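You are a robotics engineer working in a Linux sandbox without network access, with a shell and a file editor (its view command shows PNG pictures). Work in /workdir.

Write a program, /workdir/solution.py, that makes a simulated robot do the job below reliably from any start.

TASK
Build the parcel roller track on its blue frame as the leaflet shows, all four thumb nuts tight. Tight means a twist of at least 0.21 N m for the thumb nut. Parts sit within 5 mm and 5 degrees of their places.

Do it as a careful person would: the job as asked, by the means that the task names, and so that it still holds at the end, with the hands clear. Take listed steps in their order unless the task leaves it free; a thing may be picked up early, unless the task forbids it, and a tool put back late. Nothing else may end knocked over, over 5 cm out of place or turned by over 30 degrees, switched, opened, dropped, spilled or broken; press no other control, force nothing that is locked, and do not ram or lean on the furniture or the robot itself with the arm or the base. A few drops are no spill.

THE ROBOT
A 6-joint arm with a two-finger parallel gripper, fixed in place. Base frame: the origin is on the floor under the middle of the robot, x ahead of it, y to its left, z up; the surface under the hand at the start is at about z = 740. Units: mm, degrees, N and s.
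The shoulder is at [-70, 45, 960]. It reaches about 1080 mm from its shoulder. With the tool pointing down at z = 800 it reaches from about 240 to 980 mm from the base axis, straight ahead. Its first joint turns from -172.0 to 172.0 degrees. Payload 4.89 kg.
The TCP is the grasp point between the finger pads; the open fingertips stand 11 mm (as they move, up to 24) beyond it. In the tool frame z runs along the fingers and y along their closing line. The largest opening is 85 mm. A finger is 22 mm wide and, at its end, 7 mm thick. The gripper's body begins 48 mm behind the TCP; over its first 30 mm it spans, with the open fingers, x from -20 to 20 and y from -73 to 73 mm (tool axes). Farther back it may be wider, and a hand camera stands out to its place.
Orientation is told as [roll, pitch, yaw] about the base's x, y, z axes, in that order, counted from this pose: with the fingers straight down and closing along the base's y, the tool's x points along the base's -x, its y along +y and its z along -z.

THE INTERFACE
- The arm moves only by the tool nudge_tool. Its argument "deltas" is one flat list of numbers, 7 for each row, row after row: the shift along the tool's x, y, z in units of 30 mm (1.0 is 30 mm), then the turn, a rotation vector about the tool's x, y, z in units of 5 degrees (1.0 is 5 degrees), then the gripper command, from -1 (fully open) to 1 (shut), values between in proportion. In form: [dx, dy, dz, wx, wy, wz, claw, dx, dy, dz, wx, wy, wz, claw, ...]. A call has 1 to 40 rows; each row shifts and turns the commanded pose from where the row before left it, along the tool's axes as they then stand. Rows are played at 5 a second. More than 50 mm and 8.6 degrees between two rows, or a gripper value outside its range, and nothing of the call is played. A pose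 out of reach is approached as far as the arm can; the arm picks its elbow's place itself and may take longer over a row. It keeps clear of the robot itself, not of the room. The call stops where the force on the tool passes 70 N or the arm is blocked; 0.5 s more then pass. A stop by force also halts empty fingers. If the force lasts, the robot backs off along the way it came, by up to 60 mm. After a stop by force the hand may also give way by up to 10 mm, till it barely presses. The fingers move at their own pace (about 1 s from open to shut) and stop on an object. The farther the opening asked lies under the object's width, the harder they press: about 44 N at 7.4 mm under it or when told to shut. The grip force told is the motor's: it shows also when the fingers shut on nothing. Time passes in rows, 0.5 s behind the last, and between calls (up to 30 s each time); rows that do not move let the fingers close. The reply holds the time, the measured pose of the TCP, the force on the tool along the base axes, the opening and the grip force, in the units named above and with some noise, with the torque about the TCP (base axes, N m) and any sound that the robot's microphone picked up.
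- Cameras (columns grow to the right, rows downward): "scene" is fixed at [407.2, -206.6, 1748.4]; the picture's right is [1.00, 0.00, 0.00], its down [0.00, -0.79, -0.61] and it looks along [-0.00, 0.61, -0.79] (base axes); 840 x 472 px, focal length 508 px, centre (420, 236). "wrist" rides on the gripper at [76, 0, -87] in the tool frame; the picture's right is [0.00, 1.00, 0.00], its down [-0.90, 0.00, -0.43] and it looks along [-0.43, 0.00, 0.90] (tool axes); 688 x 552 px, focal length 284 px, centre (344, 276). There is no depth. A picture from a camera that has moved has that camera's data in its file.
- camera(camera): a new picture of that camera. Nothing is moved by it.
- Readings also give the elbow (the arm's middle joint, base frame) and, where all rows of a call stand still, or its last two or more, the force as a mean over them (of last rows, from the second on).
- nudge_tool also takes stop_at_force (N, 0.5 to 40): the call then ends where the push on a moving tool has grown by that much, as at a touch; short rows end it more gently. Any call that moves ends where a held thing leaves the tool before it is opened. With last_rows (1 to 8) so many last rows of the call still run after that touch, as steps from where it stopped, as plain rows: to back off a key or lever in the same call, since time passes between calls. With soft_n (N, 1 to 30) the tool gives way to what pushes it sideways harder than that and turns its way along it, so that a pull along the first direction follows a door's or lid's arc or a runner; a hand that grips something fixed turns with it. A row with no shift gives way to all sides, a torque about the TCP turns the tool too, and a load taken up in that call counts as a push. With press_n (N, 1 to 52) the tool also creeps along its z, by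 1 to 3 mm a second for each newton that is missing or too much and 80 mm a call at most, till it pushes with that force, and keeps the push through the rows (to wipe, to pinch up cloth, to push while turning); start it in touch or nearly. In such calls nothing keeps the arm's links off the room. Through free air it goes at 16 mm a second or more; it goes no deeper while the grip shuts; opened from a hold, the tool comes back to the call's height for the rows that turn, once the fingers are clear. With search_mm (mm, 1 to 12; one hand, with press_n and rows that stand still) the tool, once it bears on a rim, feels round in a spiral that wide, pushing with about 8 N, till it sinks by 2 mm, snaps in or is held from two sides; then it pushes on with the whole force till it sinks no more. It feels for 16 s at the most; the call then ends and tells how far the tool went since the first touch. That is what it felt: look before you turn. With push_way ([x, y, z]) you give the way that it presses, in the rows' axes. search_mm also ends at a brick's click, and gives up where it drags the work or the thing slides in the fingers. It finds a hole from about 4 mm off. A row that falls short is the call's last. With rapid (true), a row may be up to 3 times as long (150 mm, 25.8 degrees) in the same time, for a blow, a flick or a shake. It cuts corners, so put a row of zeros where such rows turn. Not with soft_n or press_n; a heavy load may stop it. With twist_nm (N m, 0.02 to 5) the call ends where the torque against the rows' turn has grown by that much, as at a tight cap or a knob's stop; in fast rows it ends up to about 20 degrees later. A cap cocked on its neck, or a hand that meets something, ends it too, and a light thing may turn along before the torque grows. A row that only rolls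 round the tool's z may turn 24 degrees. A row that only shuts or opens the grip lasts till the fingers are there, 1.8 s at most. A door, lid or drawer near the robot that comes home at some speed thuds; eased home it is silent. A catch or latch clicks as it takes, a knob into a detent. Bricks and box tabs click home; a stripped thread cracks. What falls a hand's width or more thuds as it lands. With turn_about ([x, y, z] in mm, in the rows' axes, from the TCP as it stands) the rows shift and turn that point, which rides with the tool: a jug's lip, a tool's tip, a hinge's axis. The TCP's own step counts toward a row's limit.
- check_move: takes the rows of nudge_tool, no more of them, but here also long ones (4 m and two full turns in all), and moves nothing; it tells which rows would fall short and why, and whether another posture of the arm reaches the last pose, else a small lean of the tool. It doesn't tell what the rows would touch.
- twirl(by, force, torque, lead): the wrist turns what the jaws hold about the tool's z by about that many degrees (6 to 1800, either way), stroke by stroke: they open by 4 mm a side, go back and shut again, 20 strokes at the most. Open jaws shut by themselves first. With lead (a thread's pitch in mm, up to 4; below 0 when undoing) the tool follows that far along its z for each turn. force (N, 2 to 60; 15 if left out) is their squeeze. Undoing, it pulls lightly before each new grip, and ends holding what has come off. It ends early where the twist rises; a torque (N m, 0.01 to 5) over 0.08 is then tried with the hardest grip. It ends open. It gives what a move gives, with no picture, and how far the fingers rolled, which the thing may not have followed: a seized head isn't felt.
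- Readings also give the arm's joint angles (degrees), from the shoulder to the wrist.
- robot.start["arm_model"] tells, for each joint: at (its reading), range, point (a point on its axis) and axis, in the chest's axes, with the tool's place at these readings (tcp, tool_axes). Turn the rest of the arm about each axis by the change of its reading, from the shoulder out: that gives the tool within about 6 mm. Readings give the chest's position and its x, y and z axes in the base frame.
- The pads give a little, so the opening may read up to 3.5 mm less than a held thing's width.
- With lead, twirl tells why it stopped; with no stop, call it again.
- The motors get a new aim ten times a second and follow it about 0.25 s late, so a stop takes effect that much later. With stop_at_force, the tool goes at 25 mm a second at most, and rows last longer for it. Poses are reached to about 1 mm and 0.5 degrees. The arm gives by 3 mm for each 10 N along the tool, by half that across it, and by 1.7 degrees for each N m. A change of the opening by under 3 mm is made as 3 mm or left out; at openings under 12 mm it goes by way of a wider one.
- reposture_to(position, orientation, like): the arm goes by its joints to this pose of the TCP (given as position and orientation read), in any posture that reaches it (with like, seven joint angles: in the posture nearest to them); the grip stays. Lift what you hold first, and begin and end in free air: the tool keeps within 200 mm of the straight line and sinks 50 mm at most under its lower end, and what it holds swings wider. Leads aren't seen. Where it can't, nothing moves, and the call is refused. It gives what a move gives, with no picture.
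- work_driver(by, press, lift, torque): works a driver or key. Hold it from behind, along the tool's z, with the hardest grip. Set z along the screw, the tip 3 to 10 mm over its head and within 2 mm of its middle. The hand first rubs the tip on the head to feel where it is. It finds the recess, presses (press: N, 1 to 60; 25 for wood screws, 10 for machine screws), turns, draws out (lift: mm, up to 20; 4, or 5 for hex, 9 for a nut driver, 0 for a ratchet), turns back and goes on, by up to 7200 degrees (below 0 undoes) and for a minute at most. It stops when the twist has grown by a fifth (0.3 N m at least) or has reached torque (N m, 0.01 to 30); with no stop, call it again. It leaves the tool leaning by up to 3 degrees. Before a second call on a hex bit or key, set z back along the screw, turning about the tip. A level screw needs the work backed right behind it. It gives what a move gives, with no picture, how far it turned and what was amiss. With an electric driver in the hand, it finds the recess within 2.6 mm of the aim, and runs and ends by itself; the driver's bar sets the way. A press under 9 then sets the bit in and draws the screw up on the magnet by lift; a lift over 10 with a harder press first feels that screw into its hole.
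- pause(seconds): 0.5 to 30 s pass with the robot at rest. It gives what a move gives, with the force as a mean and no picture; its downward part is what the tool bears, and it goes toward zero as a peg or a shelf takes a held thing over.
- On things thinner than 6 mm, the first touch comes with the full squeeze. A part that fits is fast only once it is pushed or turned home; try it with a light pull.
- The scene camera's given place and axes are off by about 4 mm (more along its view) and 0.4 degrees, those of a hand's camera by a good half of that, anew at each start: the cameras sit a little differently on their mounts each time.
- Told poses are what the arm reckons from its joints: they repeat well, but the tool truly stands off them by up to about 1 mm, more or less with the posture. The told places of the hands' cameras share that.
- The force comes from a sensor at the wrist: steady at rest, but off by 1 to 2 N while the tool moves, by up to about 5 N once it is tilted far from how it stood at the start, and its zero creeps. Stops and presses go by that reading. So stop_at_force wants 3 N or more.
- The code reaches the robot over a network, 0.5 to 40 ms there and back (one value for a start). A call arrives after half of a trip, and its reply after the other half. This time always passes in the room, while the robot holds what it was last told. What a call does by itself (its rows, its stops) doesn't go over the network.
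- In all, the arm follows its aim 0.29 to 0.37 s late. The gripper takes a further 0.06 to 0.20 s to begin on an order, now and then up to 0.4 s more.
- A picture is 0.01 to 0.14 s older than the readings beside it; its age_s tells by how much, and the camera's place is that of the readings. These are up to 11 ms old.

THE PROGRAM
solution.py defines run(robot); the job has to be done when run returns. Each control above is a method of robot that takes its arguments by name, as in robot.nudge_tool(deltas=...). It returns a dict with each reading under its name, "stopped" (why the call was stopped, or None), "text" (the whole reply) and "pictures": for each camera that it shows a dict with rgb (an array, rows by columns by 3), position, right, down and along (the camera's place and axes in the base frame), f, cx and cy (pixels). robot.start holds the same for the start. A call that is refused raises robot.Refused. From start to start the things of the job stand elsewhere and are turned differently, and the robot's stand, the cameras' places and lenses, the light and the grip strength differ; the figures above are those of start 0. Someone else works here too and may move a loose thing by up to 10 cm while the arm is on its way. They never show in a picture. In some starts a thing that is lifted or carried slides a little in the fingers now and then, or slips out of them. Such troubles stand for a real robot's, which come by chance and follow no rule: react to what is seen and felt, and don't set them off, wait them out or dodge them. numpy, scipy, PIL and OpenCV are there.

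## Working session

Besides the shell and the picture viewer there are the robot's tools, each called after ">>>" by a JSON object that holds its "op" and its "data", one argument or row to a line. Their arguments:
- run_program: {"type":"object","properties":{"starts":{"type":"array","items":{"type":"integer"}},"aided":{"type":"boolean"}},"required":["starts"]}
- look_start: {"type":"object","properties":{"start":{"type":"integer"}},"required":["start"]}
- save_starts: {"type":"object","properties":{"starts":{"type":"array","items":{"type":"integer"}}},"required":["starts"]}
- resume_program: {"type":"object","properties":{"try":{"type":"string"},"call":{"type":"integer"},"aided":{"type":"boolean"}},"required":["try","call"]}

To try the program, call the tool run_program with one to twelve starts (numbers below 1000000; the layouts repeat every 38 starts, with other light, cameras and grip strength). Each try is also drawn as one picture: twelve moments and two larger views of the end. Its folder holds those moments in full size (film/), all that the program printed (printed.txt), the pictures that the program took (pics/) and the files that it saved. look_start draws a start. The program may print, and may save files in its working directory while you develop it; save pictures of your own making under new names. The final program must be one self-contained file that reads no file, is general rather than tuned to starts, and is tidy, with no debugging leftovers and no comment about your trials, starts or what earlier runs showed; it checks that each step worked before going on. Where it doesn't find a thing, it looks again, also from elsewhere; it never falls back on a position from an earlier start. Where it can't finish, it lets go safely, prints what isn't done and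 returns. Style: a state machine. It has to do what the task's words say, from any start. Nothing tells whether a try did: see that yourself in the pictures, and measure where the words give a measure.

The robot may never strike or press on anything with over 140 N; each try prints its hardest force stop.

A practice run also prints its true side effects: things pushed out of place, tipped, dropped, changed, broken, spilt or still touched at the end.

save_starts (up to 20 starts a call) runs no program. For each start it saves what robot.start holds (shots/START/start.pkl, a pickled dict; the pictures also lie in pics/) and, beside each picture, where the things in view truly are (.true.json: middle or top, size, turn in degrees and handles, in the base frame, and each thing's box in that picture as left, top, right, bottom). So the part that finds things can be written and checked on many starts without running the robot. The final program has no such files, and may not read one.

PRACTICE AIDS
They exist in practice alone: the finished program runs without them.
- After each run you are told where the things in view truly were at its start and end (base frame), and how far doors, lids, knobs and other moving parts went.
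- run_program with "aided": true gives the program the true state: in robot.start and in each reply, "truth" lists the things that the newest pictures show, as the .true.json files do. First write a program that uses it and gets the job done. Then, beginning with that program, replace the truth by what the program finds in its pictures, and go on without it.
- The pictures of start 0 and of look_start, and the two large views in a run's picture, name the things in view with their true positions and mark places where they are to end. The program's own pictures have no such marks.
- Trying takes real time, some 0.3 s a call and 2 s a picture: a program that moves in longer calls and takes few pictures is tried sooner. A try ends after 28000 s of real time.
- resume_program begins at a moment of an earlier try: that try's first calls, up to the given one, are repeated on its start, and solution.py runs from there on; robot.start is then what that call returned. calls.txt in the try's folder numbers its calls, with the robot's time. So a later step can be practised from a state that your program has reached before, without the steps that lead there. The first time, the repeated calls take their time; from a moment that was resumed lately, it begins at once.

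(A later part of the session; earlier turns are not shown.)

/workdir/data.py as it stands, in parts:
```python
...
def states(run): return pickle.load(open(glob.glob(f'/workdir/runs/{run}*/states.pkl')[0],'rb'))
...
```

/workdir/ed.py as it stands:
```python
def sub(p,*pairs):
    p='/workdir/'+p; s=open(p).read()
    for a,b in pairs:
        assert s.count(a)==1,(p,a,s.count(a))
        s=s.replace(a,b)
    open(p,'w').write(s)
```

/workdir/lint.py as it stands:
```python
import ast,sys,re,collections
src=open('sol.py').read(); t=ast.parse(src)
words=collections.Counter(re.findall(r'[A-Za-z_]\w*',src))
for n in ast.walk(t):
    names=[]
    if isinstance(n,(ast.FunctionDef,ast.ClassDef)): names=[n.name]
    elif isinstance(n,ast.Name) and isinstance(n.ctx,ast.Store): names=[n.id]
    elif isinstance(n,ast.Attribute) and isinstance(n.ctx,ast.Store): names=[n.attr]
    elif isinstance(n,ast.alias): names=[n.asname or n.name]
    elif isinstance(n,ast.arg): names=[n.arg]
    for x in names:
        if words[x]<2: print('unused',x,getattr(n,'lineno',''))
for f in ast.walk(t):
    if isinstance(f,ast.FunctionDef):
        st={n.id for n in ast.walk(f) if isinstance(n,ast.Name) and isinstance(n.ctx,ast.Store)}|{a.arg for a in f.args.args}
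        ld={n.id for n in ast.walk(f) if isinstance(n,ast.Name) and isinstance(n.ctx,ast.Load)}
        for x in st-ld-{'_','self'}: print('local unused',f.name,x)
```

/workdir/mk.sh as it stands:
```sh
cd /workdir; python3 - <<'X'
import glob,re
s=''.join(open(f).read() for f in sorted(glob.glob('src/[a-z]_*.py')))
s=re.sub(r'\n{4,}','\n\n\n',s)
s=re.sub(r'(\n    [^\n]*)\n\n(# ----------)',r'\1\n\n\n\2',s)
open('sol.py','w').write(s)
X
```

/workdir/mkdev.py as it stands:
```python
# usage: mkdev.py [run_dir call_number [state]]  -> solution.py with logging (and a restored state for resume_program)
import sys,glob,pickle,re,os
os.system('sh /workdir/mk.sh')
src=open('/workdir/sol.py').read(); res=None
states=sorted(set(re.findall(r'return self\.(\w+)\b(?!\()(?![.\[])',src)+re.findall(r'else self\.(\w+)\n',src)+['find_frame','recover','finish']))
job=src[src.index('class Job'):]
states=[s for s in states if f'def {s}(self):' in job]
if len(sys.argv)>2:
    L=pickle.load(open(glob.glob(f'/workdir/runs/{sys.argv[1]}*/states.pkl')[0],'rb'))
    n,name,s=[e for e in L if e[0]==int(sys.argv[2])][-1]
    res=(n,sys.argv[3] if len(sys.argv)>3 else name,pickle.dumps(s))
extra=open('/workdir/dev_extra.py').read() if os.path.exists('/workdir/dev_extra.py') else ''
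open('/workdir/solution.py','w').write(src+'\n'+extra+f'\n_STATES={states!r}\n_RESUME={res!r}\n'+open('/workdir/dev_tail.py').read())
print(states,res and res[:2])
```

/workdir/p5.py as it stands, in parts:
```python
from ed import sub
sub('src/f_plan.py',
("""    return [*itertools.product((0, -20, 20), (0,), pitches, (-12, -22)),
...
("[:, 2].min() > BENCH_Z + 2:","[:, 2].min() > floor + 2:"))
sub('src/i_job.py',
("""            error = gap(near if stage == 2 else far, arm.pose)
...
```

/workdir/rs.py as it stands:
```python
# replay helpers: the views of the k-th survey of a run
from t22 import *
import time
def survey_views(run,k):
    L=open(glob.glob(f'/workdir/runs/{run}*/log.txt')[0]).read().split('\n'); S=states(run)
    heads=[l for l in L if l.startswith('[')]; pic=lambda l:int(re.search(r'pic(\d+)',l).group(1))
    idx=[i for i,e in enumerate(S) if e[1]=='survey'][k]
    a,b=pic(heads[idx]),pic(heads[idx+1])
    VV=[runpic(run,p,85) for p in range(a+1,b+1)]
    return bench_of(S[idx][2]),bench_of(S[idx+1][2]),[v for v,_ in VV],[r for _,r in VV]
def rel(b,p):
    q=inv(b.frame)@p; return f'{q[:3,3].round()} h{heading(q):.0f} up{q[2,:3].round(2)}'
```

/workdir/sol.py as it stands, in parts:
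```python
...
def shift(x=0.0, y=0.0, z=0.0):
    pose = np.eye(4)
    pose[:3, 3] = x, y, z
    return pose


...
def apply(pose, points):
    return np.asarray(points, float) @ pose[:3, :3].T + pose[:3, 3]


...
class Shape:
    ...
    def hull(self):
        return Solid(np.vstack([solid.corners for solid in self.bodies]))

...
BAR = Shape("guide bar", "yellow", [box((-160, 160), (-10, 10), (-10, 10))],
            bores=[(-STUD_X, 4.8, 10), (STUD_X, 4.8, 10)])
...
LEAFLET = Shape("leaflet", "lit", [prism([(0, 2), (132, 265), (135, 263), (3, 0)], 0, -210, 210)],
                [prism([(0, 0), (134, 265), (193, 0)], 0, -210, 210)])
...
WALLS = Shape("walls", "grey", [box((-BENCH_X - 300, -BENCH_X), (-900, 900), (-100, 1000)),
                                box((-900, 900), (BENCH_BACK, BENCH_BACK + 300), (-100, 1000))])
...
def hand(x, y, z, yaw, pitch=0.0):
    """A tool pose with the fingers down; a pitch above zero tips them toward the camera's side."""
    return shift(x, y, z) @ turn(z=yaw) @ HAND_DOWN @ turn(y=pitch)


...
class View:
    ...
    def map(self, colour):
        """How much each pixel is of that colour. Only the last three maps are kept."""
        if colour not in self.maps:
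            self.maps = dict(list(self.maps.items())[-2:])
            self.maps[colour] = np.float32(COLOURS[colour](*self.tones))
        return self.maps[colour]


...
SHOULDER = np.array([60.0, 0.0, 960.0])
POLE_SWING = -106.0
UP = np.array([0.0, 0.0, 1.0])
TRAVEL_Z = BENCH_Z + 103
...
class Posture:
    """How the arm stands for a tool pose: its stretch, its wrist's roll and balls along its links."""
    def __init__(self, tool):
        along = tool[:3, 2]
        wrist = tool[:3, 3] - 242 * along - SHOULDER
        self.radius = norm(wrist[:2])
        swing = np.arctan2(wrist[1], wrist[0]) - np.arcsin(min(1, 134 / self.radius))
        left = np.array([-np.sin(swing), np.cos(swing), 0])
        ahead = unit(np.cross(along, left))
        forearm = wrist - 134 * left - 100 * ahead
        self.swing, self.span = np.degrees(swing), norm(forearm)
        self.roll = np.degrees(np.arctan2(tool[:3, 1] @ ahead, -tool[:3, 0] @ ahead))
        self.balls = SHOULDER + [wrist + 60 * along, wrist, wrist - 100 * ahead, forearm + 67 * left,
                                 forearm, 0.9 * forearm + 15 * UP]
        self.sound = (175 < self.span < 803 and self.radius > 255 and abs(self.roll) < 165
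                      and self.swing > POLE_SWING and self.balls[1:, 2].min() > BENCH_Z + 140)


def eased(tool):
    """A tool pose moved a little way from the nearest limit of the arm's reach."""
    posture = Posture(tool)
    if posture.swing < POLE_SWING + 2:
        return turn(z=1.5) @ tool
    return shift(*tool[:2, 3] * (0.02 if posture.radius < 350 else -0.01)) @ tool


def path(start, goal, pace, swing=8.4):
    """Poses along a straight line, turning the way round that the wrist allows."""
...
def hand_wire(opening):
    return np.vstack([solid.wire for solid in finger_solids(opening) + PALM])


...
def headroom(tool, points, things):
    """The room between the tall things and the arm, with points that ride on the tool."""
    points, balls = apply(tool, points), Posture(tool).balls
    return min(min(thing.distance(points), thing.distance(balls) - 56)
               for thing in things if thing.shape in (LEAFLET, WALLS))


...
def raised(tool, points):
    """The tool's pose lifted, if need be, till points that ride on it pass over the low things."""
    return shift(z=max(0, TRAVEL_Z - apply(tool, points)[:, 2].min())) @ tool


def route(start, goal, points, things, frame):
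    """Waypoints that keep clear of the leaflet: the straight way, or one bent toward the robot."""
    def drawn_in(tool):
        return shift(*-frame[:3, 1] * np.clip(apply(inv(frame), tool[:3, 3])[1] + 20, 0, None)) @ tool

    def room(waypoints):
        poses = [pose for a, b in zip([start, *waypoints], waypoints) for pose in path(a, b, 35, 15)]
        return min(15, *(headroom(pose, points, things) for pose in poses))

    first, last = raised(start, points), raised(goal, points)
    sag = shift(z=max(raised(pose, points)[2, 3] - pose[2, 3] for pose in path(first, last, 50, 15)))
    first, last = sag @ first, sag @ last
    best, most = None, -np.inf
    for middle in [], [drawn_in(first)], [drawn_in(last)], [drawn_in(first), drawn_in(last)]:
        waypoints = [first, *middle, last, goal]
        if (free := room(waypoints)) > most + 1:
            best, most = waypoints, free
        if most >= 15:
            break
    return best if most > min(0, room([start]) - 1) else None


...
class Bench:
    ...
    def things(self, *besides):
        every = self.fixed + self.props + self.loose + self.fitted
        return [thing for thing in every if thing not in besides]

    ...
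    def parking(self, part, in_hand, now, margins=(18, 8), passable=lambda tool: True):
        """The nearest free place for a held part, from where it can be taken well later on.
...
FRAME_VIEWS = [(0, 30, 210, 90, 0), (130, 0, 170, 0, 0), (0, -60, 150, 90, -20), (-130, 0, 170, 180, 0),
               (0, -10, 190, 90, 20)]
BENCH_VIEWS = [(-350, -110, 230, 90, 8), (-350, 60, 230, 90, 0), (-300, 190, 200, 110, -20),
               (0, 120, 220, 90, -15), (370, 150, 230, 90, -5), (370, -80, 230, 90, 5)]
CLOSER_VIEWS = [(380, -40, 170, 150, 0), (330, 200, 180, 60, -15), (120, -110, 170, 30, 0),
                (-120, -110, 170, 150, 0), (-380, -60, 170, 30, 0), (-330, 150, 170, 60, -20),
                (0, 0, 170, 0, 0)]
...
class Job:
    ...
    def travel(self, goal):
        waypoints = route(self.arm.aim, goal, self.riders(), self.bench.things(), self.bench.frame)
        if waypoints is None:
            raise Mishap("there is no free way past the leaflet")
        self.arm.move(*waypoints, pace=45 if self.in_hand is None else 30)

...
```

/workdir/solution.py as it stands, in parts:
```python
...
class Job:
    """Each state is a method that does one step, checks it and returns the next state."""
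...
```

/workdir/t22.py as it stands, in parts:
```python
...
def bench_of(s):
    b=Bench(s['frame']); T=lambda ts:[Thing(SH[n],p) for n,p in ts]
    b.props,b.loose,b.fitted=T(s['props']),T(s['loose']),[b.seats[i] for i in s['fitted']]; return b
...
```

```bash
cd /workdir; cat > t63.py <<'X'
from rs import *
S=states('053_start217')
n,name,s=S[0]; b=bench_of(s); part=b.loose[s['part']]; part.fallen=True
tool,rest=b.parking(part,s['in_hand'],s['arm']['aim'])
def show(t):
    P=Posture(t); print(rel(b,t),'along',t[:3,2].round(2),'swing %.0f span %.0f roll %.0f radius %.0f'%(P.swing,P.span,P.roll,P.radius),P.sound); print(apply(inv(b.frame),P.balls).round().tolist())
show(s['arm']['aim']); show(tool); show(S[1][2]['arm']['aim'])
pts=np.vstack([hand_wire(20),apply(s['in_hand'],BAR.hull.wire)])
W=route(s['arm']['aim'],raised(tool,pts),pts,b.things(),b.frame)
for a,z in zip([s['arm']['aim'],*W],W):
    for p in path(a,z,30):
        P=Posture(p); print(rel(b,p),'swing %.0f span %.0f roll %.0f radius %.0f'%(P.swing,P.span,P.roll,P.radius),P.sound)
X
python3 t63.py
```

```text
[324.  50.  88.] h-114 up[ 0.09  0.19 -0.98] along [ 0.15  0.15 -0.98] swing -75 span 638 roll -6 radius 740 True
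[[362.0, 51.0, 266.0], [375.0, 51.0, 324.0], [326.0, -35.0, 335.0], [384.0, -68.0, 335.0], [442.0, -101.0, 335.0], [411.0, -156.0, 339.0]]
[439. 189.  31.] h60 up[-0.   -0.79 -0.62] along [ 0.76  0.2  -0.62] swing -86 span 772 roll 162 radius 879 True
[[563.0, 118.0, 143.0], [604.0, 94.0, 180.0], [540.0, 21.0, 205.0], [590.0, -23.0, 205.0], [641.0, -67.0, 205.0], [590.0, -125.0, 221.0]]
[386. 123. 147.] h146 up[ 0.05 -0.38 -0.92] along [-0.03  0.38 -0.92] swing -74 span 817 roll 93 radius 897 False
[[431.0, 176.0, 315.0], [446.0, 193.0, 371.0], [401.0, 112.0, 408.0], [460.0, 80.0, 408.0], [518.0, 47.0, 409.0], [479.0, -22.0, 405.0]]
[324.  50. 112.] h-114 up[ 0.09  0.19 -0.98] swing -75 span 643 roll -6 radius 740 True
[324.  50. 136.] h-114 up[ 0.09  0.19 -0.98] swing -75 span 649 roll -6 radius 740 True
[324.  50. 159.] h-114 up[ 0.09  0.19 -0.98] swing -75 span 655 roll -6 radius 740 True
[328.  55. 159.] h-120 up[ 0.09  0.15 -0.98] swing -74 span 656 roll 1 radius 741 True
[332.  60. 158.] h-127 up[ 0.09  0.12 -0.99] swing -74 span 659 roll 8 radius 745 True
[336.  64. 157.] h-133 up[ 0.08  0.08 -0.99] swing -73 span 664 roll 15 radius 750 True
[340.  69. 157.] h-139 up[ 0.08  0.04 -1.  ] swing -73 span 670 roll 21 radius 757 True
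[344.  73. 156.] h-145 up[ 0.08  0.01 -1.  ] swing -72 span 679 roll 28 radius 765 True
[347.  78. 155.] h-152 up[ 0.08 -0.03 -1.  ] swing -72 span 688 roll 34 radius 775 True
[351.  83. 154.] h-158 up[ 0.07 -0.07 -1.  ] swing -72 span 700 roll 41 radius 786 True
[355.  87. 154.] h-164 up[ 0.07 -0.1  -0.99] swing -72 span 712 roll 47 radius 798 True
[359.  92. 153.] h-170 up[ 0.07 -0.14 -0.99] swing -72 span 725 roll 54 radius 811 True
[363.  97. 152.] h-177 up[ 0.06 -0.18 -0.98] swing -72 span 739 roll 60 radius 824 True
[366. 101. 152.] h177 up[ 0.06 -0.21 -0.98] swing -72 span 754 roll 66 radius 838 True
[370. 106. 151.] h171 up[ 0.06 -0.25 -0.97] swing -72 span 768 roll 72 radius 851 True
[374. 111. 150.] h165 up[ 0.05 -0.28 -0.96] swing -72 span 782 roll 78 radius 865 True
[378. 115. 150.] h158 up[ 0.05 -0.32 -0.95] swing -73 span 796 roll 83 radius 877 True
[382. 120. 149.] h152 up[ 0.05 -0.35 -0.93] swing -73 span 808 roll 88 radius 889 False
[385. 124. 148.] h146 up[ 0.04 -0.39 -0.92] swing -74 span 820 roll 94 radius 900 False
[389. 129. 147.] h140 up[ 0.04 -0.42 -0.91] swing -75 span 830 roll 99 radius 910 False
[393. 134. 147.] h134 up[ 0.04 -0.45 -0.89] swing -76 span 839 roll 103 radius 919 False
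[397. 138. 146.] h127 up[ 0.03 -0.48 -0.87] swing -76 span 846 roll 108 radius 925 False
[401. 143. 145.] h121 up[ 0.03 -0.52 -0.86] swing -77 span 851 roll 112 radius 931 False
[405. 148. 145.] h115 up[ 0.03 -0.55 -0.84] swing -78 span 854 roll 117 radius 934 False
[408. 152. 144.] h109 up[ 0.02 -0.58 -0.82] swing -79 span 855 roll 121 radius 935 False
[412. 157. 143.] h103 up[ 0.02 -0.61 -0.79] swing -80 span 854 roll 125 radius 935 False
[416. 162. 142.] h97 up[ 0.02 -0.64 -0.77] swing -81 span 850 roll 129 radius 932 False
[420. 166. 142.] h91 up[ 0.01 -0.66 -0.75] swing -82 span 843 roll 134 radius 928 False
[424. 171. 141.] h84 up[ 0.01 -0.69 -0.72] swing -83 span 835 roll 138 radius 922 False
[427. 175. 140.] h78 up[ 0.01 -0.72 -0.7 ] swing -84 span 823 roll 143 radius 913 False
[431. 180. 140.] h72 up[ 0.01 -0.74 -0.67] swing -85 span 810 roll 149 radius 904 False
[435. 185. 139.] h66 up[ 0.   -0.76 -0.64] swing -86 span 794 roll 155 radius 892 True
[439. 189. 138.] h60 up[-0.   -0.79 -0.62] swing -86 span 777 roll 162 radius 879 True
[439. 189. 134.] h60 up[-0.   -0.79 -0.62] swing -86 span 777 roll 162 radius 879 True
```

```bash
cd /workdir; python3 - <<'X'
from ed import sub
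sub('src/f_plan.py',
('''    """Waypoints that keep clear of the leaflet: the straight way, or one bent toward the robot."""''',
 '''    """Waypoints in reach and clear of the leaflet: the straight way, or one bent toward the robot."""'''),
('''        return min(15, *(headroom(pose, points, things) for pose in poses))
''','''        return min(15, *(min(headroom(pose, points, things), ARM_SPAN - Posture(pose).span) for pose in poses))
'''),
('''POLE_SWING = -106.0
''','''ARM_SPAN, POLE_SWING = 818.0, -106.0
'''),
('''175 < self.span < 803 and self.radius > 255 and abs(self.roll) < 165
''','''175 < self.span < ARM_SPAN - 15 and self.radius > 255 and abs(self.roll) < 165
'''))
sub('src/i_job.py',('"there is no free way past the leaflet"','"there is no free way for the arm"'))
X
sh mk.sh; python3 lint.py; cat > t64.py <<'X'
from rs import *
import importlib.util,glob
spec=importlib.util.spec_from_file_location('old','/workdir/keep/sol_051.py'); old=importlib.util.module_from_spec(spec); import sys; sys.modules['old']=old; spec.loader.exec_module(old)
import sol
old.LEAFLET,old.WALLS=LEAFLET,WALLS
from multiprocessing import Pool
RUNS=[d.split('/')[1] for d in sorted(glob.glob('runs/04[5-8]_*'))][:38]
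def one(run):
    S=states(run); s=[e for e in S if e[1]=='choose'][0][2]; b=bench_of(s); pts=hand_wire(85)
    goals=[]
    for st in FRAME_VIEWS+BENCH_VIEWS+CLOSER_VIEWS:
        tool=b.frame@hand(*st)
        for _ in range(30):
            if Posture(tool).sound and headroom(tool,pts,b.things())>15: goals.append(tool); break
            tool=eased(tool)
    pairs=list(zip(goals,goals[1:]))
    A=[e[2]['arm']['aim'] for e in S if e[1] in('take','set_in','check','lift','carry')]
    pairs+=[(shift(z=100)@a,shift(z=100)@z) for a,z in zip(A,A[1:]) if norm(a[:2,3]-z[:2,3])>50]
    d=n=0
    for a,z in pairs:
        r0,r1=old.route(a,z,pts,b.things(),b.frame),route(a,z,pts,b.things(),b.frame)
        if (r0 is None)!=(r1 is None): n+=1
        elif r0 is not None and len(r0)!=len(r1): d+=1
    return f'{d}/{n}'
if __name__=='__main__':
    print(Pool(2).map(one,RUNS))
X
python3 t64.py; python3 t63.py | awk '{print $NF}' | tr '\n' ' '
```

```text
['0/0', '0/0', '0/0', '0/0', '0/0', '0/0', '0/0', '0/0', '0/0', '0/0', '0/0', '0/0', '0/0', '0/0', '0/0', '0/0', '0/0', '0/0', '0/0', '0/0', '0/0', '0/0', '0/0', '0/0', '0/0', '0/0', '0/0', '0/0', '0/0', '0/0', '0/0', '0/0', '0/0', '0/0', '0/0', '0/0', '0/0', '0/0']
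True 339.0]] True 221.0]] False 405.0]] True True True True True True True True True True True True True True True True True True True True True True True True True True True True True True True True True True True True True True True True True 
```

```bash
cd /workdir; cat > stop8.py <<'X'
_ch = Job.choose
def choose(self):
    return self.finish if len(self.bench.fitted) >= globals().get('_UPTO', 8) else _ch(self)
Job.choose = choose
X
python3 mkdev.py 051_start217 440; cat stop8.py >> solution.py
```

```text
['approach', 'calibrate', 'carry', 'check', 'choose', 'drag', 'find_frame', 'finish', 'lift', 'park', 'recover', 'set_in', 'start_thread', 'survey', 'take', 'tighten'] (440, 'park')
```

>>> {"op": "resume_program", "data": {
  "try": "051_start217",
  "call": 440,
  "aided": true
}}

```text
start 217: the program ran to its end; ended at 865 s after 58 calls; force stops 0; side effects: none; picture: runs/054_start217/film.png
truly, at the start (base frame, mm): steel roller middle [920.0, -212.0, 763.0], turned -45.0 degrees; steel roller middle [751.0, -43.0, 763.0], turned -45.0 degrees; steel roller middle [1033.0, -310.0, 754.0], turned -66.0 degrees; brake roller middle [886.0, -178.0, 763.0], turned -45.0 degrees; steel roller middle [784.0, -77.0, 763.0], turned -45.0 degrees; steel roller middle [852.0, -144.0, 763.0], turned -45.0 degrees; brake roller middle [717.0, -9.0, 763.0], turned -45.0 degrees; guide bar middle [432.0, -491.0, 750.0], turned -43.0 degrees; guide bar middle [414.0, -574.0, 750.0], turned -42.0 degrees; end stop middle [318.0, -599.0, 790.0], turned -114.0 degrees; thumb nut middle [630.0, -406.0, 749.0], turned 44.0 degrees; thumb nut middle [182.0, -607.0, 749.0], turned 175.0 degrees; thumb nut middle [587.0, -345.0, 749.0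], turned 56.0 degrees; thumb nut middle [384.0, -710.0, 749.0], turned 85.0 degrees
truly, at the end (base frame, mm): steel roller middle [579.0, -397.0, 775.0], turned -135.0 degrees; steel roller middle [709.0, -267.0, 775.0], turned -135.0 degrees; steel roller middle [547.0, -430.0, 775.0], turned 45.0 degrees; brake roller middle [514.0, -462.0, 775.0], turned -135.0 degrees; steel roller middle [677.0, -299.0, 775.0], turned -135.0 degrees; steel roller middle [644.0, -332.0, 775.0], turned -135.0 degrees; brake roller middle [612.0, -364.0, 775.0], turned -135.0 degrees; guide bar middle [674.0, -427.0, 795.0], turned 45.0 degrees; guide bar middle [415.0, -574.0, 750.0], turned -42.0 degrees; end stop middle [318.0, -599.0, 790.0], turned -114.0 degrees; thumb nut middle [697.0, -478.0, 749.0], turned 44.0 degrees; thumb nut middle [182.0, -607.0, 749.0], turned 175.0 degrees; thumb nut middle [512.0, -266.0, 749.0], turned 70.0 degrees; thumb nut middle [384.0, -710.0, 749.0], turned 85.0 degrees; leaflet middle [828.0, -605.0, 873.0], turned -144.0 degrees; roller cradle middle [818.0, -110.0, 754.0], turned -45.0 degrees
Not fitted: guide bar, thumb nut, thumb nut, thumb nut, thumb nut, end stop
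END sim 865s real 86s cpu 20 calls 498 pics 20
```

```bash
cd /workdir; head -12 runs/054_start217/log.txt | cut -c1-200; python3 mkdev.py 050_start218 282; cat stop8.py >> solution.py
```

```text
[0s #441 pic0 cpu1] park guide bar [318.  50.  25.]
      #445 nudge_tool {'stop_at_force': 4} rows=7 z=770.6 F=[-2.3, -1.8, 1.4] T=[0.11, -0.31, 0.15] w=20.0 
      feel touch=False left=0.9 before [-0.18  0.76  0.12  0.   -0.12  0.16] after [-0.14 -0.11 -1.36  0.1  -0.07 -0.06]
[775s #448 pic0 cpu3] survey guide bar [420. 200.  10.]
      review guide bar [-0.95  8.13 -0.01  0.   -0.01 -1.13] agree 0.39 0.37/886
      fallen guide bar [430. 196.  10.] -120 up [-0.  0.  1.] agree 0.91
[812s #470 pic11 cpu18] choose guide bar [420. 200.  10.]
[812s #470 pic11 cpu19] approach guide bar [430. 196.  10.]
      follow guide bar True [ 0.43  0.54 -0.03 -0.   -0.   -0.04] agree 1.00/312
      follow guide bar True [-0.02 -0.2  -0.01 -0.    0.    0.01] agree 1.00/216
[832s #474 pic13 cpu19] take guide bar [430. 195.  10.]
      #476 nudge_tool {'stop_at_force': 8} rows=10 z=770.8 F=[-0.1, 0.1, 1.0] T=[-0.02, -0.01, 0.01] w=31.8 
['approach', 'calibrate', 'carry', 'check', 'choose', 'drag', 'find_frame', 'finish', 'lift', 'park', 'recover', 'set_in', 'start_thread', 'survey', 'take', 'tighten'] (282, 'recover')
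```

>>> {"op": "resume_program", "data": {
  "try": "050_start218",
  "call": 282,
  "aided": true
}}

```text
start 218: the program ran to its end; ended at 688 s after 113 calls; force stops 0; side effects: none; picture: runs/055_start218/film.png
truly, at the start (base frame, mm): steel roller middle [296.0, 857.0, 758.0], turned -46.0 degrees; steel roller middle [90.0, 674.0, 763.0], turned 50.0 degrees; steel roller middle [151.0, 747.0, 763.0], turned 50.0 degrees; brake roller middle [356.0, 541.0, 754.0], turned 89.0 degrees; steel roller middle [120.0, 710.0, 763.0], turned 50.0 degrees; steel roller middle [182.0, 784.0, 763.0], turned 50.0 degrees; brake roller middle [82.0, 578.0, 757.0], turned -143.0 degrees; guide bar middle [544.0, 335.0, 750.0], turned 35.0 degrees; guide bar middle [582.0, 271.0, 750.0], turned 46.0 degrees; end stop middle [735.0, 316.0, 790.0], turned -25.0 degrees; thumb nut middle [363.0, 324.0, 749.0], turned 123.0 degrees; thumb nut middle [650.0, 62.0, 749.0], turned 57.0 degrees; thumb nut middle [632.0, 147.0, 749.0], turned -100.0 degrees; thumb nut middle [534.0, 146.0, 749.0], turned 86.0 degrees; slotted block middle [735.0, 316.0, 755.0], turned -25.0 degrees; leaflet middle [648.0, 652.0, 873.0], turned -46.0 degrees
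truly, at the end (base frame, mm): steel roller middle [465.0, 441.0, 775.0], turned -45.0 degrees; steel roller middle [302.0, 604.0, 775.0], turned -45.0 degrees; steel roller middle [367.0, 538.0, 775.0], turned -45.0 degrees; brake roller middle [399.0, 506.0, 775.0], turned 135.0 degrees; steel roller middle [334.0, 571.0, 775.0], turned -45.0 degrees; steel roller middle [432.0, 474.0, 775.0], turned -45.0 degrees; brake roller middle [497.0, 409.0, 775.0], turned 135.0 degrees; guide bar middle [375.0, 861.0, 752.0], turned 91.0 degrees; guide bar middle [462.0, 568.0, 795.0], turned 135.0 degrees; end stop middle [735.0, 316.0, 790.0], turned -25.0 degrees; thumb nut middle [363.0, 324.0, 749.0], turned 123.0 degrees; thumb nut middle [650.0, 62.0, 749.0], turned 57.0 degrees; thumb nut middle [632.0, 147.0, 749.0], turned -100.0 degrees; thumb nut middle [534.0, 146.0, 749.0], turned 86.0 degrees; leaflet middle [648.0, 652.0, 873.0], turned -46.0 degrees; roller cradle middle [151.0, 747.0, 754.0], turned 50.0 degrees
approach: the guide bar isn't where it was
Not fitted: guide bar, thumb nut, thumb nut, thumb nut, thumb nut, end stop
END sim 688s real 128s cpu 28 calls 395 pics 44
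```

```bash
cd /workdir; head -12 runs/055_start218/log.txt | cut -c1-200; python3 mkdev.py 050_start220 345; cat stop8.py >> solution.py
```

```text
[0s #283 pic0 cpu1] recover guide bar [85. 17. 59.]
      #284 nudge_tool {'stop_at_force': 5} rows=17 z=827.0 F=[0.5, -0.2, 0.8] T=[-0.01, -0.01, 0.03] w=20.0 stopped in row 10: touch
      feel touch=True left=48.4 before [-0.22 -0.    0.06  0.04 -0.08  0.08] after [ -0.     0.12 -48.41   0.14  -0.08   0.08]
[500s #286 pic0 cpu1] survey guide bar [85. 17. 59.]
[533s #308 pic11 cpu2] choose guide bar [84. 19. 59.]
[533s #308 pic11 cpu3] approach guide bar [84. 19. 59.]
      follow guide bar True [-1.25  0.    0.24 -0.   -0.02 -0.  ] agree 1.00/258
      follow guide bar True [-0.    0.01 -0.42 -0.    0.02 -0.  ] agree 0.50/204
[540s #312 pic13 cpu3] take guide bar [85. 18. 59.]
      #314 nudge_tool {'stop_at_force': 8} rows=10 z=827.1 F=[-0.2, -0.3, 0.1] T=[0.03, -0.01, -0.01] w=31.5 
      feel touch=False left=-0.0 before [-0.47 -0.21  0.1   0.06  0.01  0.12] after [-0.52  0.16  0.    0.07  0.12  0.15]
[546s #316 pic13 cpu3] lift guide bar [85. 18. 59.]
['approach', 'calibrate', 'carry', 'check', 'choose', 'drag', 'find_frame', 'finish', 'lift', 'park', 'recover', 'set_in', 'start_thread', 'survey', 'take', 'tighten'] (345, 'recover')
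```

>>> {"op": "resume_program", "data": {
  "try": "050_start220",
  "call": 345,
  "aided": true
}}

```text
start 220: the program ran to its end; ended at 798 s after 100 calls; force stops 0; side effects: none; picture: runs/056_start220/film.png
truly, at the start (base frame, mm): steel roller middle [286.0, 852.0, 763.0], turned 46.0 degrees; steel roller middle [119.0, 681.0, 763.0], turned 46.0 degrees; steel roller middle [186.0, 749.0, 763.0], turned 46.0 degrees; brake roller middle [253.0, 817.0, 763.0], turned 46.0 degrees; steel roller middle [152.0, 715.0, 763.0], turned 46.0 degrees; steel roller middle [219.0, 783.0, 763.0], turned 46.0 degrees; brake roller middle [85.0, 647.0, 763.0], turned 46.0 degrees; guide bar middle [656.0, 342.0, 750.0], turned 46.0 degrees; guide bar middle [794.0, 376.0, 750.0], turned -133.0 degrees; end stop middle [734.0, 159.0, 790.0], turned -25.0 degrees; thumb nut middle [660.0, 459.0, 749.0], turned 44.0 degrees; thumb nut middle [350.0, 350.0, 749.0], turned -163.0 degrees; thumb nut middle [462.0, 465.0, 749.0], turned 146.0 degrees; thumb nut middle [560.0, 167.0, 749.0], turned -136.0 degrees; roller cradle middle [186.0, 749.0, 754.0], turned 46.0 degrees
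truly, at the end (base frame, mm): steel roller middle [467.0, 437.0, 775.0], turned -45.0 degrees; steel roller middle [337.0, 568.0, 775.0], turned -45.0 degrees; steel roller middle [369.0, 535.0, 775.0], turned -45.0 degrees; brake roller middle [532.0, 373.0, 775.0], turned -45.0 degrees; steel roller middle [500.0, 406.0, 775.0], turned -45.0 degrees; steel roller middle [402.0, 503.0, 775.0], turned -45.0 degrees; brake roller middle [435.0, 471.0, 775.0], turned -45.0 degrees; guide bar middle [497.0, 533.0, 795.0], turned 135.0 degrees; guide bar middle [794.0, 376.0, 750.0], turned -133.0 degrees; end stop middle [734.0, 159.0, 790.0], turned -25.0 degrees; thumb nut middle [660.0, 459.0, 749.0], turned 44.0 degrees; thumb nut middle [350.0, 350.0, 749.0], turned -163.0 degrees; thumb nut middle [548.0, 555.0, 749.0], turned 147.0 degrees; thumb nut middle [560.0, 167.0, 749.0], turned -136.0 degrees; leaflet middle [623.0, 711.0, 873.0], turned -40.0 degrees; roller cradle middle [186.0, 749.0, 754.0], turned 46.0 degrees
Not fitted: guide bar, thumb nut, thumb nut, thumb nut, thumb nut, end stop
END sim 798s real 139s cpu 40 calls 445 pics 38
```

```bash
cd /workdir; head -12 runs/056_start220/log.txt | cut -c1-200
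```

```text
[0s #346 pic0 cpu1] recover guide bar [ 50. 110.  50.]
      #347 nudge_tool {'stop_at_force': 5} rows=8 z=815.1 F=[-0.1, 0.0, 2.0] T=[-0.04, 0.05, 0.02] w=19.9 
      feel touch=False left=0.4 before [ 0.13 -0.25  0.83 -0.   -0.09  0.07] after [-0.06  0.03 -0.4  -0.   -0.09  0.07]
[611s #349 pic0 cpu1] survey guide bar [ 50. 110.  50.]
[675s #385 pic18 cpu14] choose guide bar [ 48. 112.  49.]
[675s #385 pic18 cpu14] approach guide bar [ 48. 112.  49.]
      follow guide bar True [ 4.81 -6.88 -0.76  0.49 -0.08  0.44] agree 0.94/238
      follow guide bar True [-0.08  7.56  1.65 -0.01  0.09 -0.44] agree 0.50/206
[687s #389 pic20 cpu15] take guide bar [ 51. 109.  51.]
      #391 nudge_tool {'stop_at_force': 8} rows=8 z=816.3 F=[0.3, 0.7, -0.1] T=[-0.05, 0.03, 0.01] w=31.5 
      feel touch=False left=0.1 before [ 0.28 -0.08  0.19  0.11 -0.28  0.06] after [ 0.22 -0.31 -0.03  0.14 -0.16 -0.  ]
[693s #393 pic20 cpu15] lift guide bar [ 51. 109.  51.]
```

```bash
cd /workdir; sed -n 12,50p runs/055_start218/log.txt | cut -c1-200; echo; sed -n 12,30p runs/056_start220/log.txt | cut -c1-200
```

```text
[546s #316 pic13 cpu3] lift guide bar [85. 18. 59.]
      #317 nudge_tool {'stop_at_force': 20} rows=8 z=862.1 F=[-0.1, 0.0, -1.3] T=[-0.01, 0.02, 0.0] w=20.0 
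      feel touch=False left=-0.0 before [-0.51  0.11  0.    0.06 -0.01  0.12] after [-0.22  0.16  0.    0.06  0.09  0.12]
[550s #318 pic13 cpu3] park guide bar [85. 18. 59.]
      #321 nudge_tool {'stop_at_force': 4} rows=7 z=771.3 F=[0.6, -2.3, 0.1] T=[0.12, -0.03, 0.27] w=20.0 
      feel touch=False left=1.2 before [-0.32  0.16 -1.11  0.05 -0.    0.02] after [-0.23  0.06 -1.95  0.15  0.06 -0.06]
[565s #324 pic13 cpu5] survey guide bar [-260.  240.   11.]
[599s #346 pic24 cpu7] choose guide bar [-267.  235.   11.]
[599s #346 pic24 cpu7] approach guide bar [294. -37.  10.]
      follow guide bar True [ 0.14 -0.02 -0.03 -0.    0.    0.07] agree 0.89/312
      follow guide bar False [ 0.  0.  0. -0. -0.  0.] agree 0.00/214
approach: the guide bar isn't where it was
[604s #350 pic26 cpu7] recover guide bar [294. -37.  10.]
[606s #351 pic26 cpu7] survey guide bar [294. -37.  10.]
      review guide bar [ 0.  0.  0. -0. -0.  0.] agree 0.00 0.00/959
      fallen guide bar [213. -28.  10.] 93 up [ 0. -0.  1.] agree 0.97
[639s #373 pic37 cpu27] choose guide bar [294. -37.  10.]
[639s #373 pic37 cpu27] approach guide bar [213. -28.  10.]
      follow guide bar True [ 0.06  0.59 -0.03  0.    0.   -0.03] agree 0.92/312
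      follow guide bar True [-0.19  0.32 -0.    0.   -0.    0.02] agree 1.00/216
[661s #377 pic39 cpu27] take guide bar [212. -29.  10.]
      #379 nudge_tool {'stop_at_force': 8} rows=10 z=771.3 F=[-0.4, -0.4, 0.6] T=[0.05, -0.03, 0.0] w=26.5 
      feel touch=False left=0.1 before [ 0.11 -0.15 -0.12  0.14  0.03  0.13] after [ 0.19  0.17 -0.13  0.17  0.04  0.17]
[668s #381 pic39 cpu27] lift guide bar [212. -29.  10.]
      #382 nudge_tool {'stop_at_force': 20} rows=8 z=806.1 F=[-0.4, -0.2, -1.5] T=[0.01, -0.03, -0.01] w=20.0 
      feel touch=False left=-0.1 before [ 0.15  0.13 -0.11  0.14  0.03  0.13] after [0.43 0.29 0.09 0.14 0.13 0.13]
      pic40 in hand True [ 0.06  0.01 -0.17  0.   -0.12 -0.  ] agree 1.00/114 w=20.0 F=[-0.3, -0.1, -1.5]
[672s #384 pic40 cpu27] carry guide bar [213. -29.  45.]
[676s #385 pic40 cpu27] set_in guide bar [213. -29.  45.]
      pic41 in hand True [-0.06 -0.05  0.08  0.    0.11 -0.06] agree 0.99/114 w=20.0 F=[0.0, -0.7, -1.2]
      pic42 in hand True [ 0.03 -0.02  0.06  0.    0.04 -0.02] agree 0.99/113 w=20.0 F=[-0.2, -0.1, -0.9]
      #390 nudge_tool {'stop_at_force': 6} rows=13 z=816.2 F=[-0.3, -0.5, 1.9] T=[0.0, -0.03, -0.07] w=20.0 
      feel touch=False left=1.7 before [-0.15 -0.19  0.01  0.15 -0.04  0.05] after [-0.07 -0.55 -1.69  0.15 -0.04  0.05]
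[683s #391 pic42 cpu28] check guide bar [ 0. 88. 97.]
      in_seat guide bar [ 0.05  0.84  0.46 -0.   -0.02 -0.08] agree 0.56 1.00/202
[685s #393 pic43 cpu28] finish guide bar [ 0. 88. 97.]
Not fitted: guide bar, thumb nut, thumb nut, thumb nut, thumb nut, end stop
END sim 688s real 128s cpu 28 calls 395 pics 44

[693s #393 pic20 cpu15] lift guide bar [ 51. 109.  51.]
      #394 nudge_tool {'stop_at_force': 20} rows=8 z=850.6 F=[0.5, 0.1, -1.9] T=[-0.03, 0.07, -0.03] w=19.9 
      feel touch=False left=-0.7 before [ 0.22 -0.33 -0.27  0.09  0.05 -0.18] after [-0.26  0.15  0.77  0.11  0.09 -0.09]
[697s #395 pic20 cpu15] park guide bar [ 51. 109.  51.]
      #398 nudge_tool {'stop_at_force': 4} rows=7 z=771.8 F=[-1.5, 0.1, 1.8] T=[-0.09, -0.2, -0.09] w=19.9 stopped in row 7: touch
      feel touch=True left=1.6 before [ 0.74  0.49 -0.1  -0.06 -0.1  -0.23] after [ 0.39 -0.79 -1.55  0.04 -0.04 -0.3 ]
[710s #401 pic20 cpu16] survey guide bar [220.   0.  11.]
      review guide bar [-3.68  3.26  0.01  0.    0.   -2.71] agree 0.31 0.19/754
      fallen guide bar [232.   5.  11.] 90 up [0. 0. 1.] agree 0.79
[746s #423 pic31 cpu39] choose guide bar [220.   0.  11.]
[746s #423 pic31 cpu39] approach guide bar [232.   5.  11.]
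      follow guide bar True [-0.21  0.34 -0.02  0.    0.    0.02] agree 1.00/312
      follow guide bar True [-0.14 -0.03  0.    0.    0.    0.  ] agree 1.00/250
[772s #427 pic33 cpu39] take guide bar [231.   5.  11.]
      #429 nudge_tool {'stop_at_force': 8} rows=10 z=770.4 F=[-0.1, -0.3, 0.0] T=[0.03, -0.04, 0.02] w=31.9 
      feel touch=False left=-0.5 before [ 0.26  0.07  0.14 -0.13  0.13  0.16] after [ 0.96  0.45  0.52 -0.16  0.16  0.19]
[778s #431 pic33 cpu39] lift guide bar [231.   5.  11.]
      #432 nudge_tool {'stop_at_force': 20} rows=8 z=805.9 F=[-0.1, 0.0, -1.7] T=[-0.02, -0.02, -0.02] w=19.9 
      feel touch=False left=0.1 before [ 0.84  0.43  0.42 -0.13  0.13  0.16] after [ 0.13  0.14 -0.08 -0.13  0.13  0.16]
```

View /workdir/runs/055_start218/film.png

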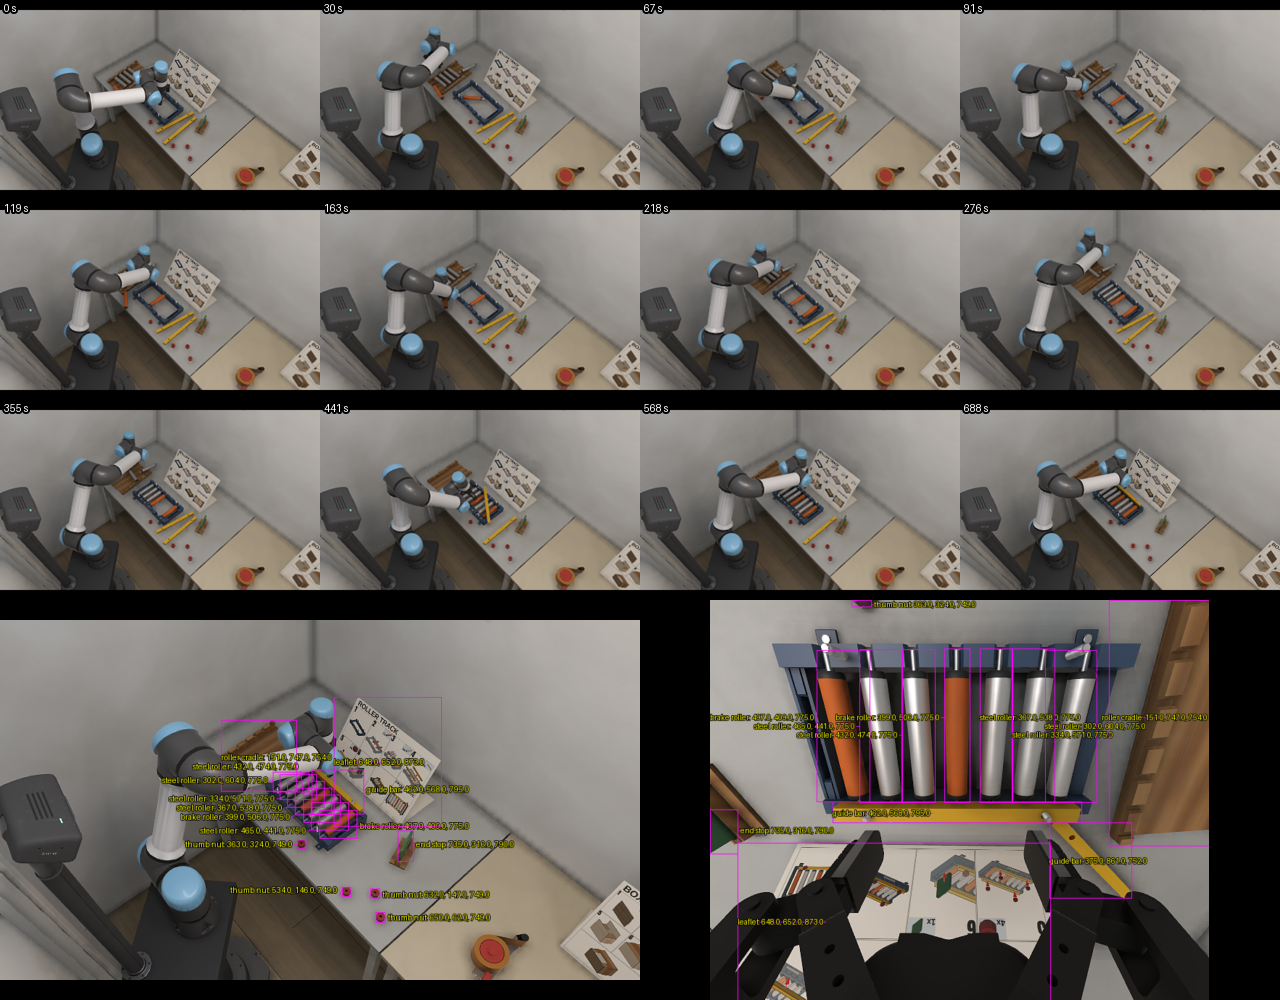

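```bash
cd /workdir; rm -f dev_extra.py; sh mk.sh; python3 lint.py; cp sol.py solution.py; cp sol.py keep/sol_057.py; wc -l solution.py; grep -n '#' solution.py | grep -v '# -----' ; grep -n 'truth\|open(\|pickle\|print(' solution.py; head -30 solution.py
```

```text
1846 solution.py
125:# The frame's axes start on the bench under its middle; x runs toward the end stop's pocket.
126:# A part's axes start at its middle; the fingers close along its y and come down its z.
241:# The leaflet's steps: each part with its seat on the frame.
249:# An end stop that lay flat is first stood on end in its pocket, where it can be gripped anew.
389:# A shape is fitted to pictures by its marks: points on its edges, each with the direction in the
390:# picture in which its colour should end.
542:# Pictures are laid flat on a level over the bench. A template scores each place and heading from
543:# mean(colour, length, width, x, y), the share of a colour in a rectangle of the shape's own axes.
1440:# Views are hand poses in the frame's axes: x, y, z, yaw, pitch.
1478:    # ---- helpers
1563:    # ---- states
1471:                print(f"{state.__name__}: {mishap}")
1835:            print("Nothing is built: the blue frame wasn't found.")
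1837:            print("Not fitted:", ", ".join(seat.shape.name for seat in seats))
1839:            print("The track is built and its four thumb nuts are tight.")
"""Builds the parcel roller track that the leaflet shows.

The program is a state machine (see Job). It finds the bolted frame, calibrates the wrist camera
on it and maps the bench. Then it fetches the parts in the leaflet's order, measures how each sits
in the fingers, sets it in by feel and checks it. Units are mm, degrees, N and s; poses are 4 x 4
matrices in the base frame unless a name or a comment says otherwise.
"""
import itertools
from contextlib import suppress
from dataclasses import dataclass, replace
from functools import cached_property, lru_cache
from operator import attrgetter

import cv2
import numpy as np
from numpy.linalg import inv, norm
from scipy.spatial import ConvexHull
from scipy.spatial.transform import Rotation

# ------------------------------------------------------------------------------------ geometry


def shift(x=0.0, y=0.0, z=0.0):
    pose = np.eye(4)
    pose[:3, 3] = x, y, z
    return pose


def turn(x=0.0, y=0.0, z=0.0):
    """The pose of a rotation vector."""
```

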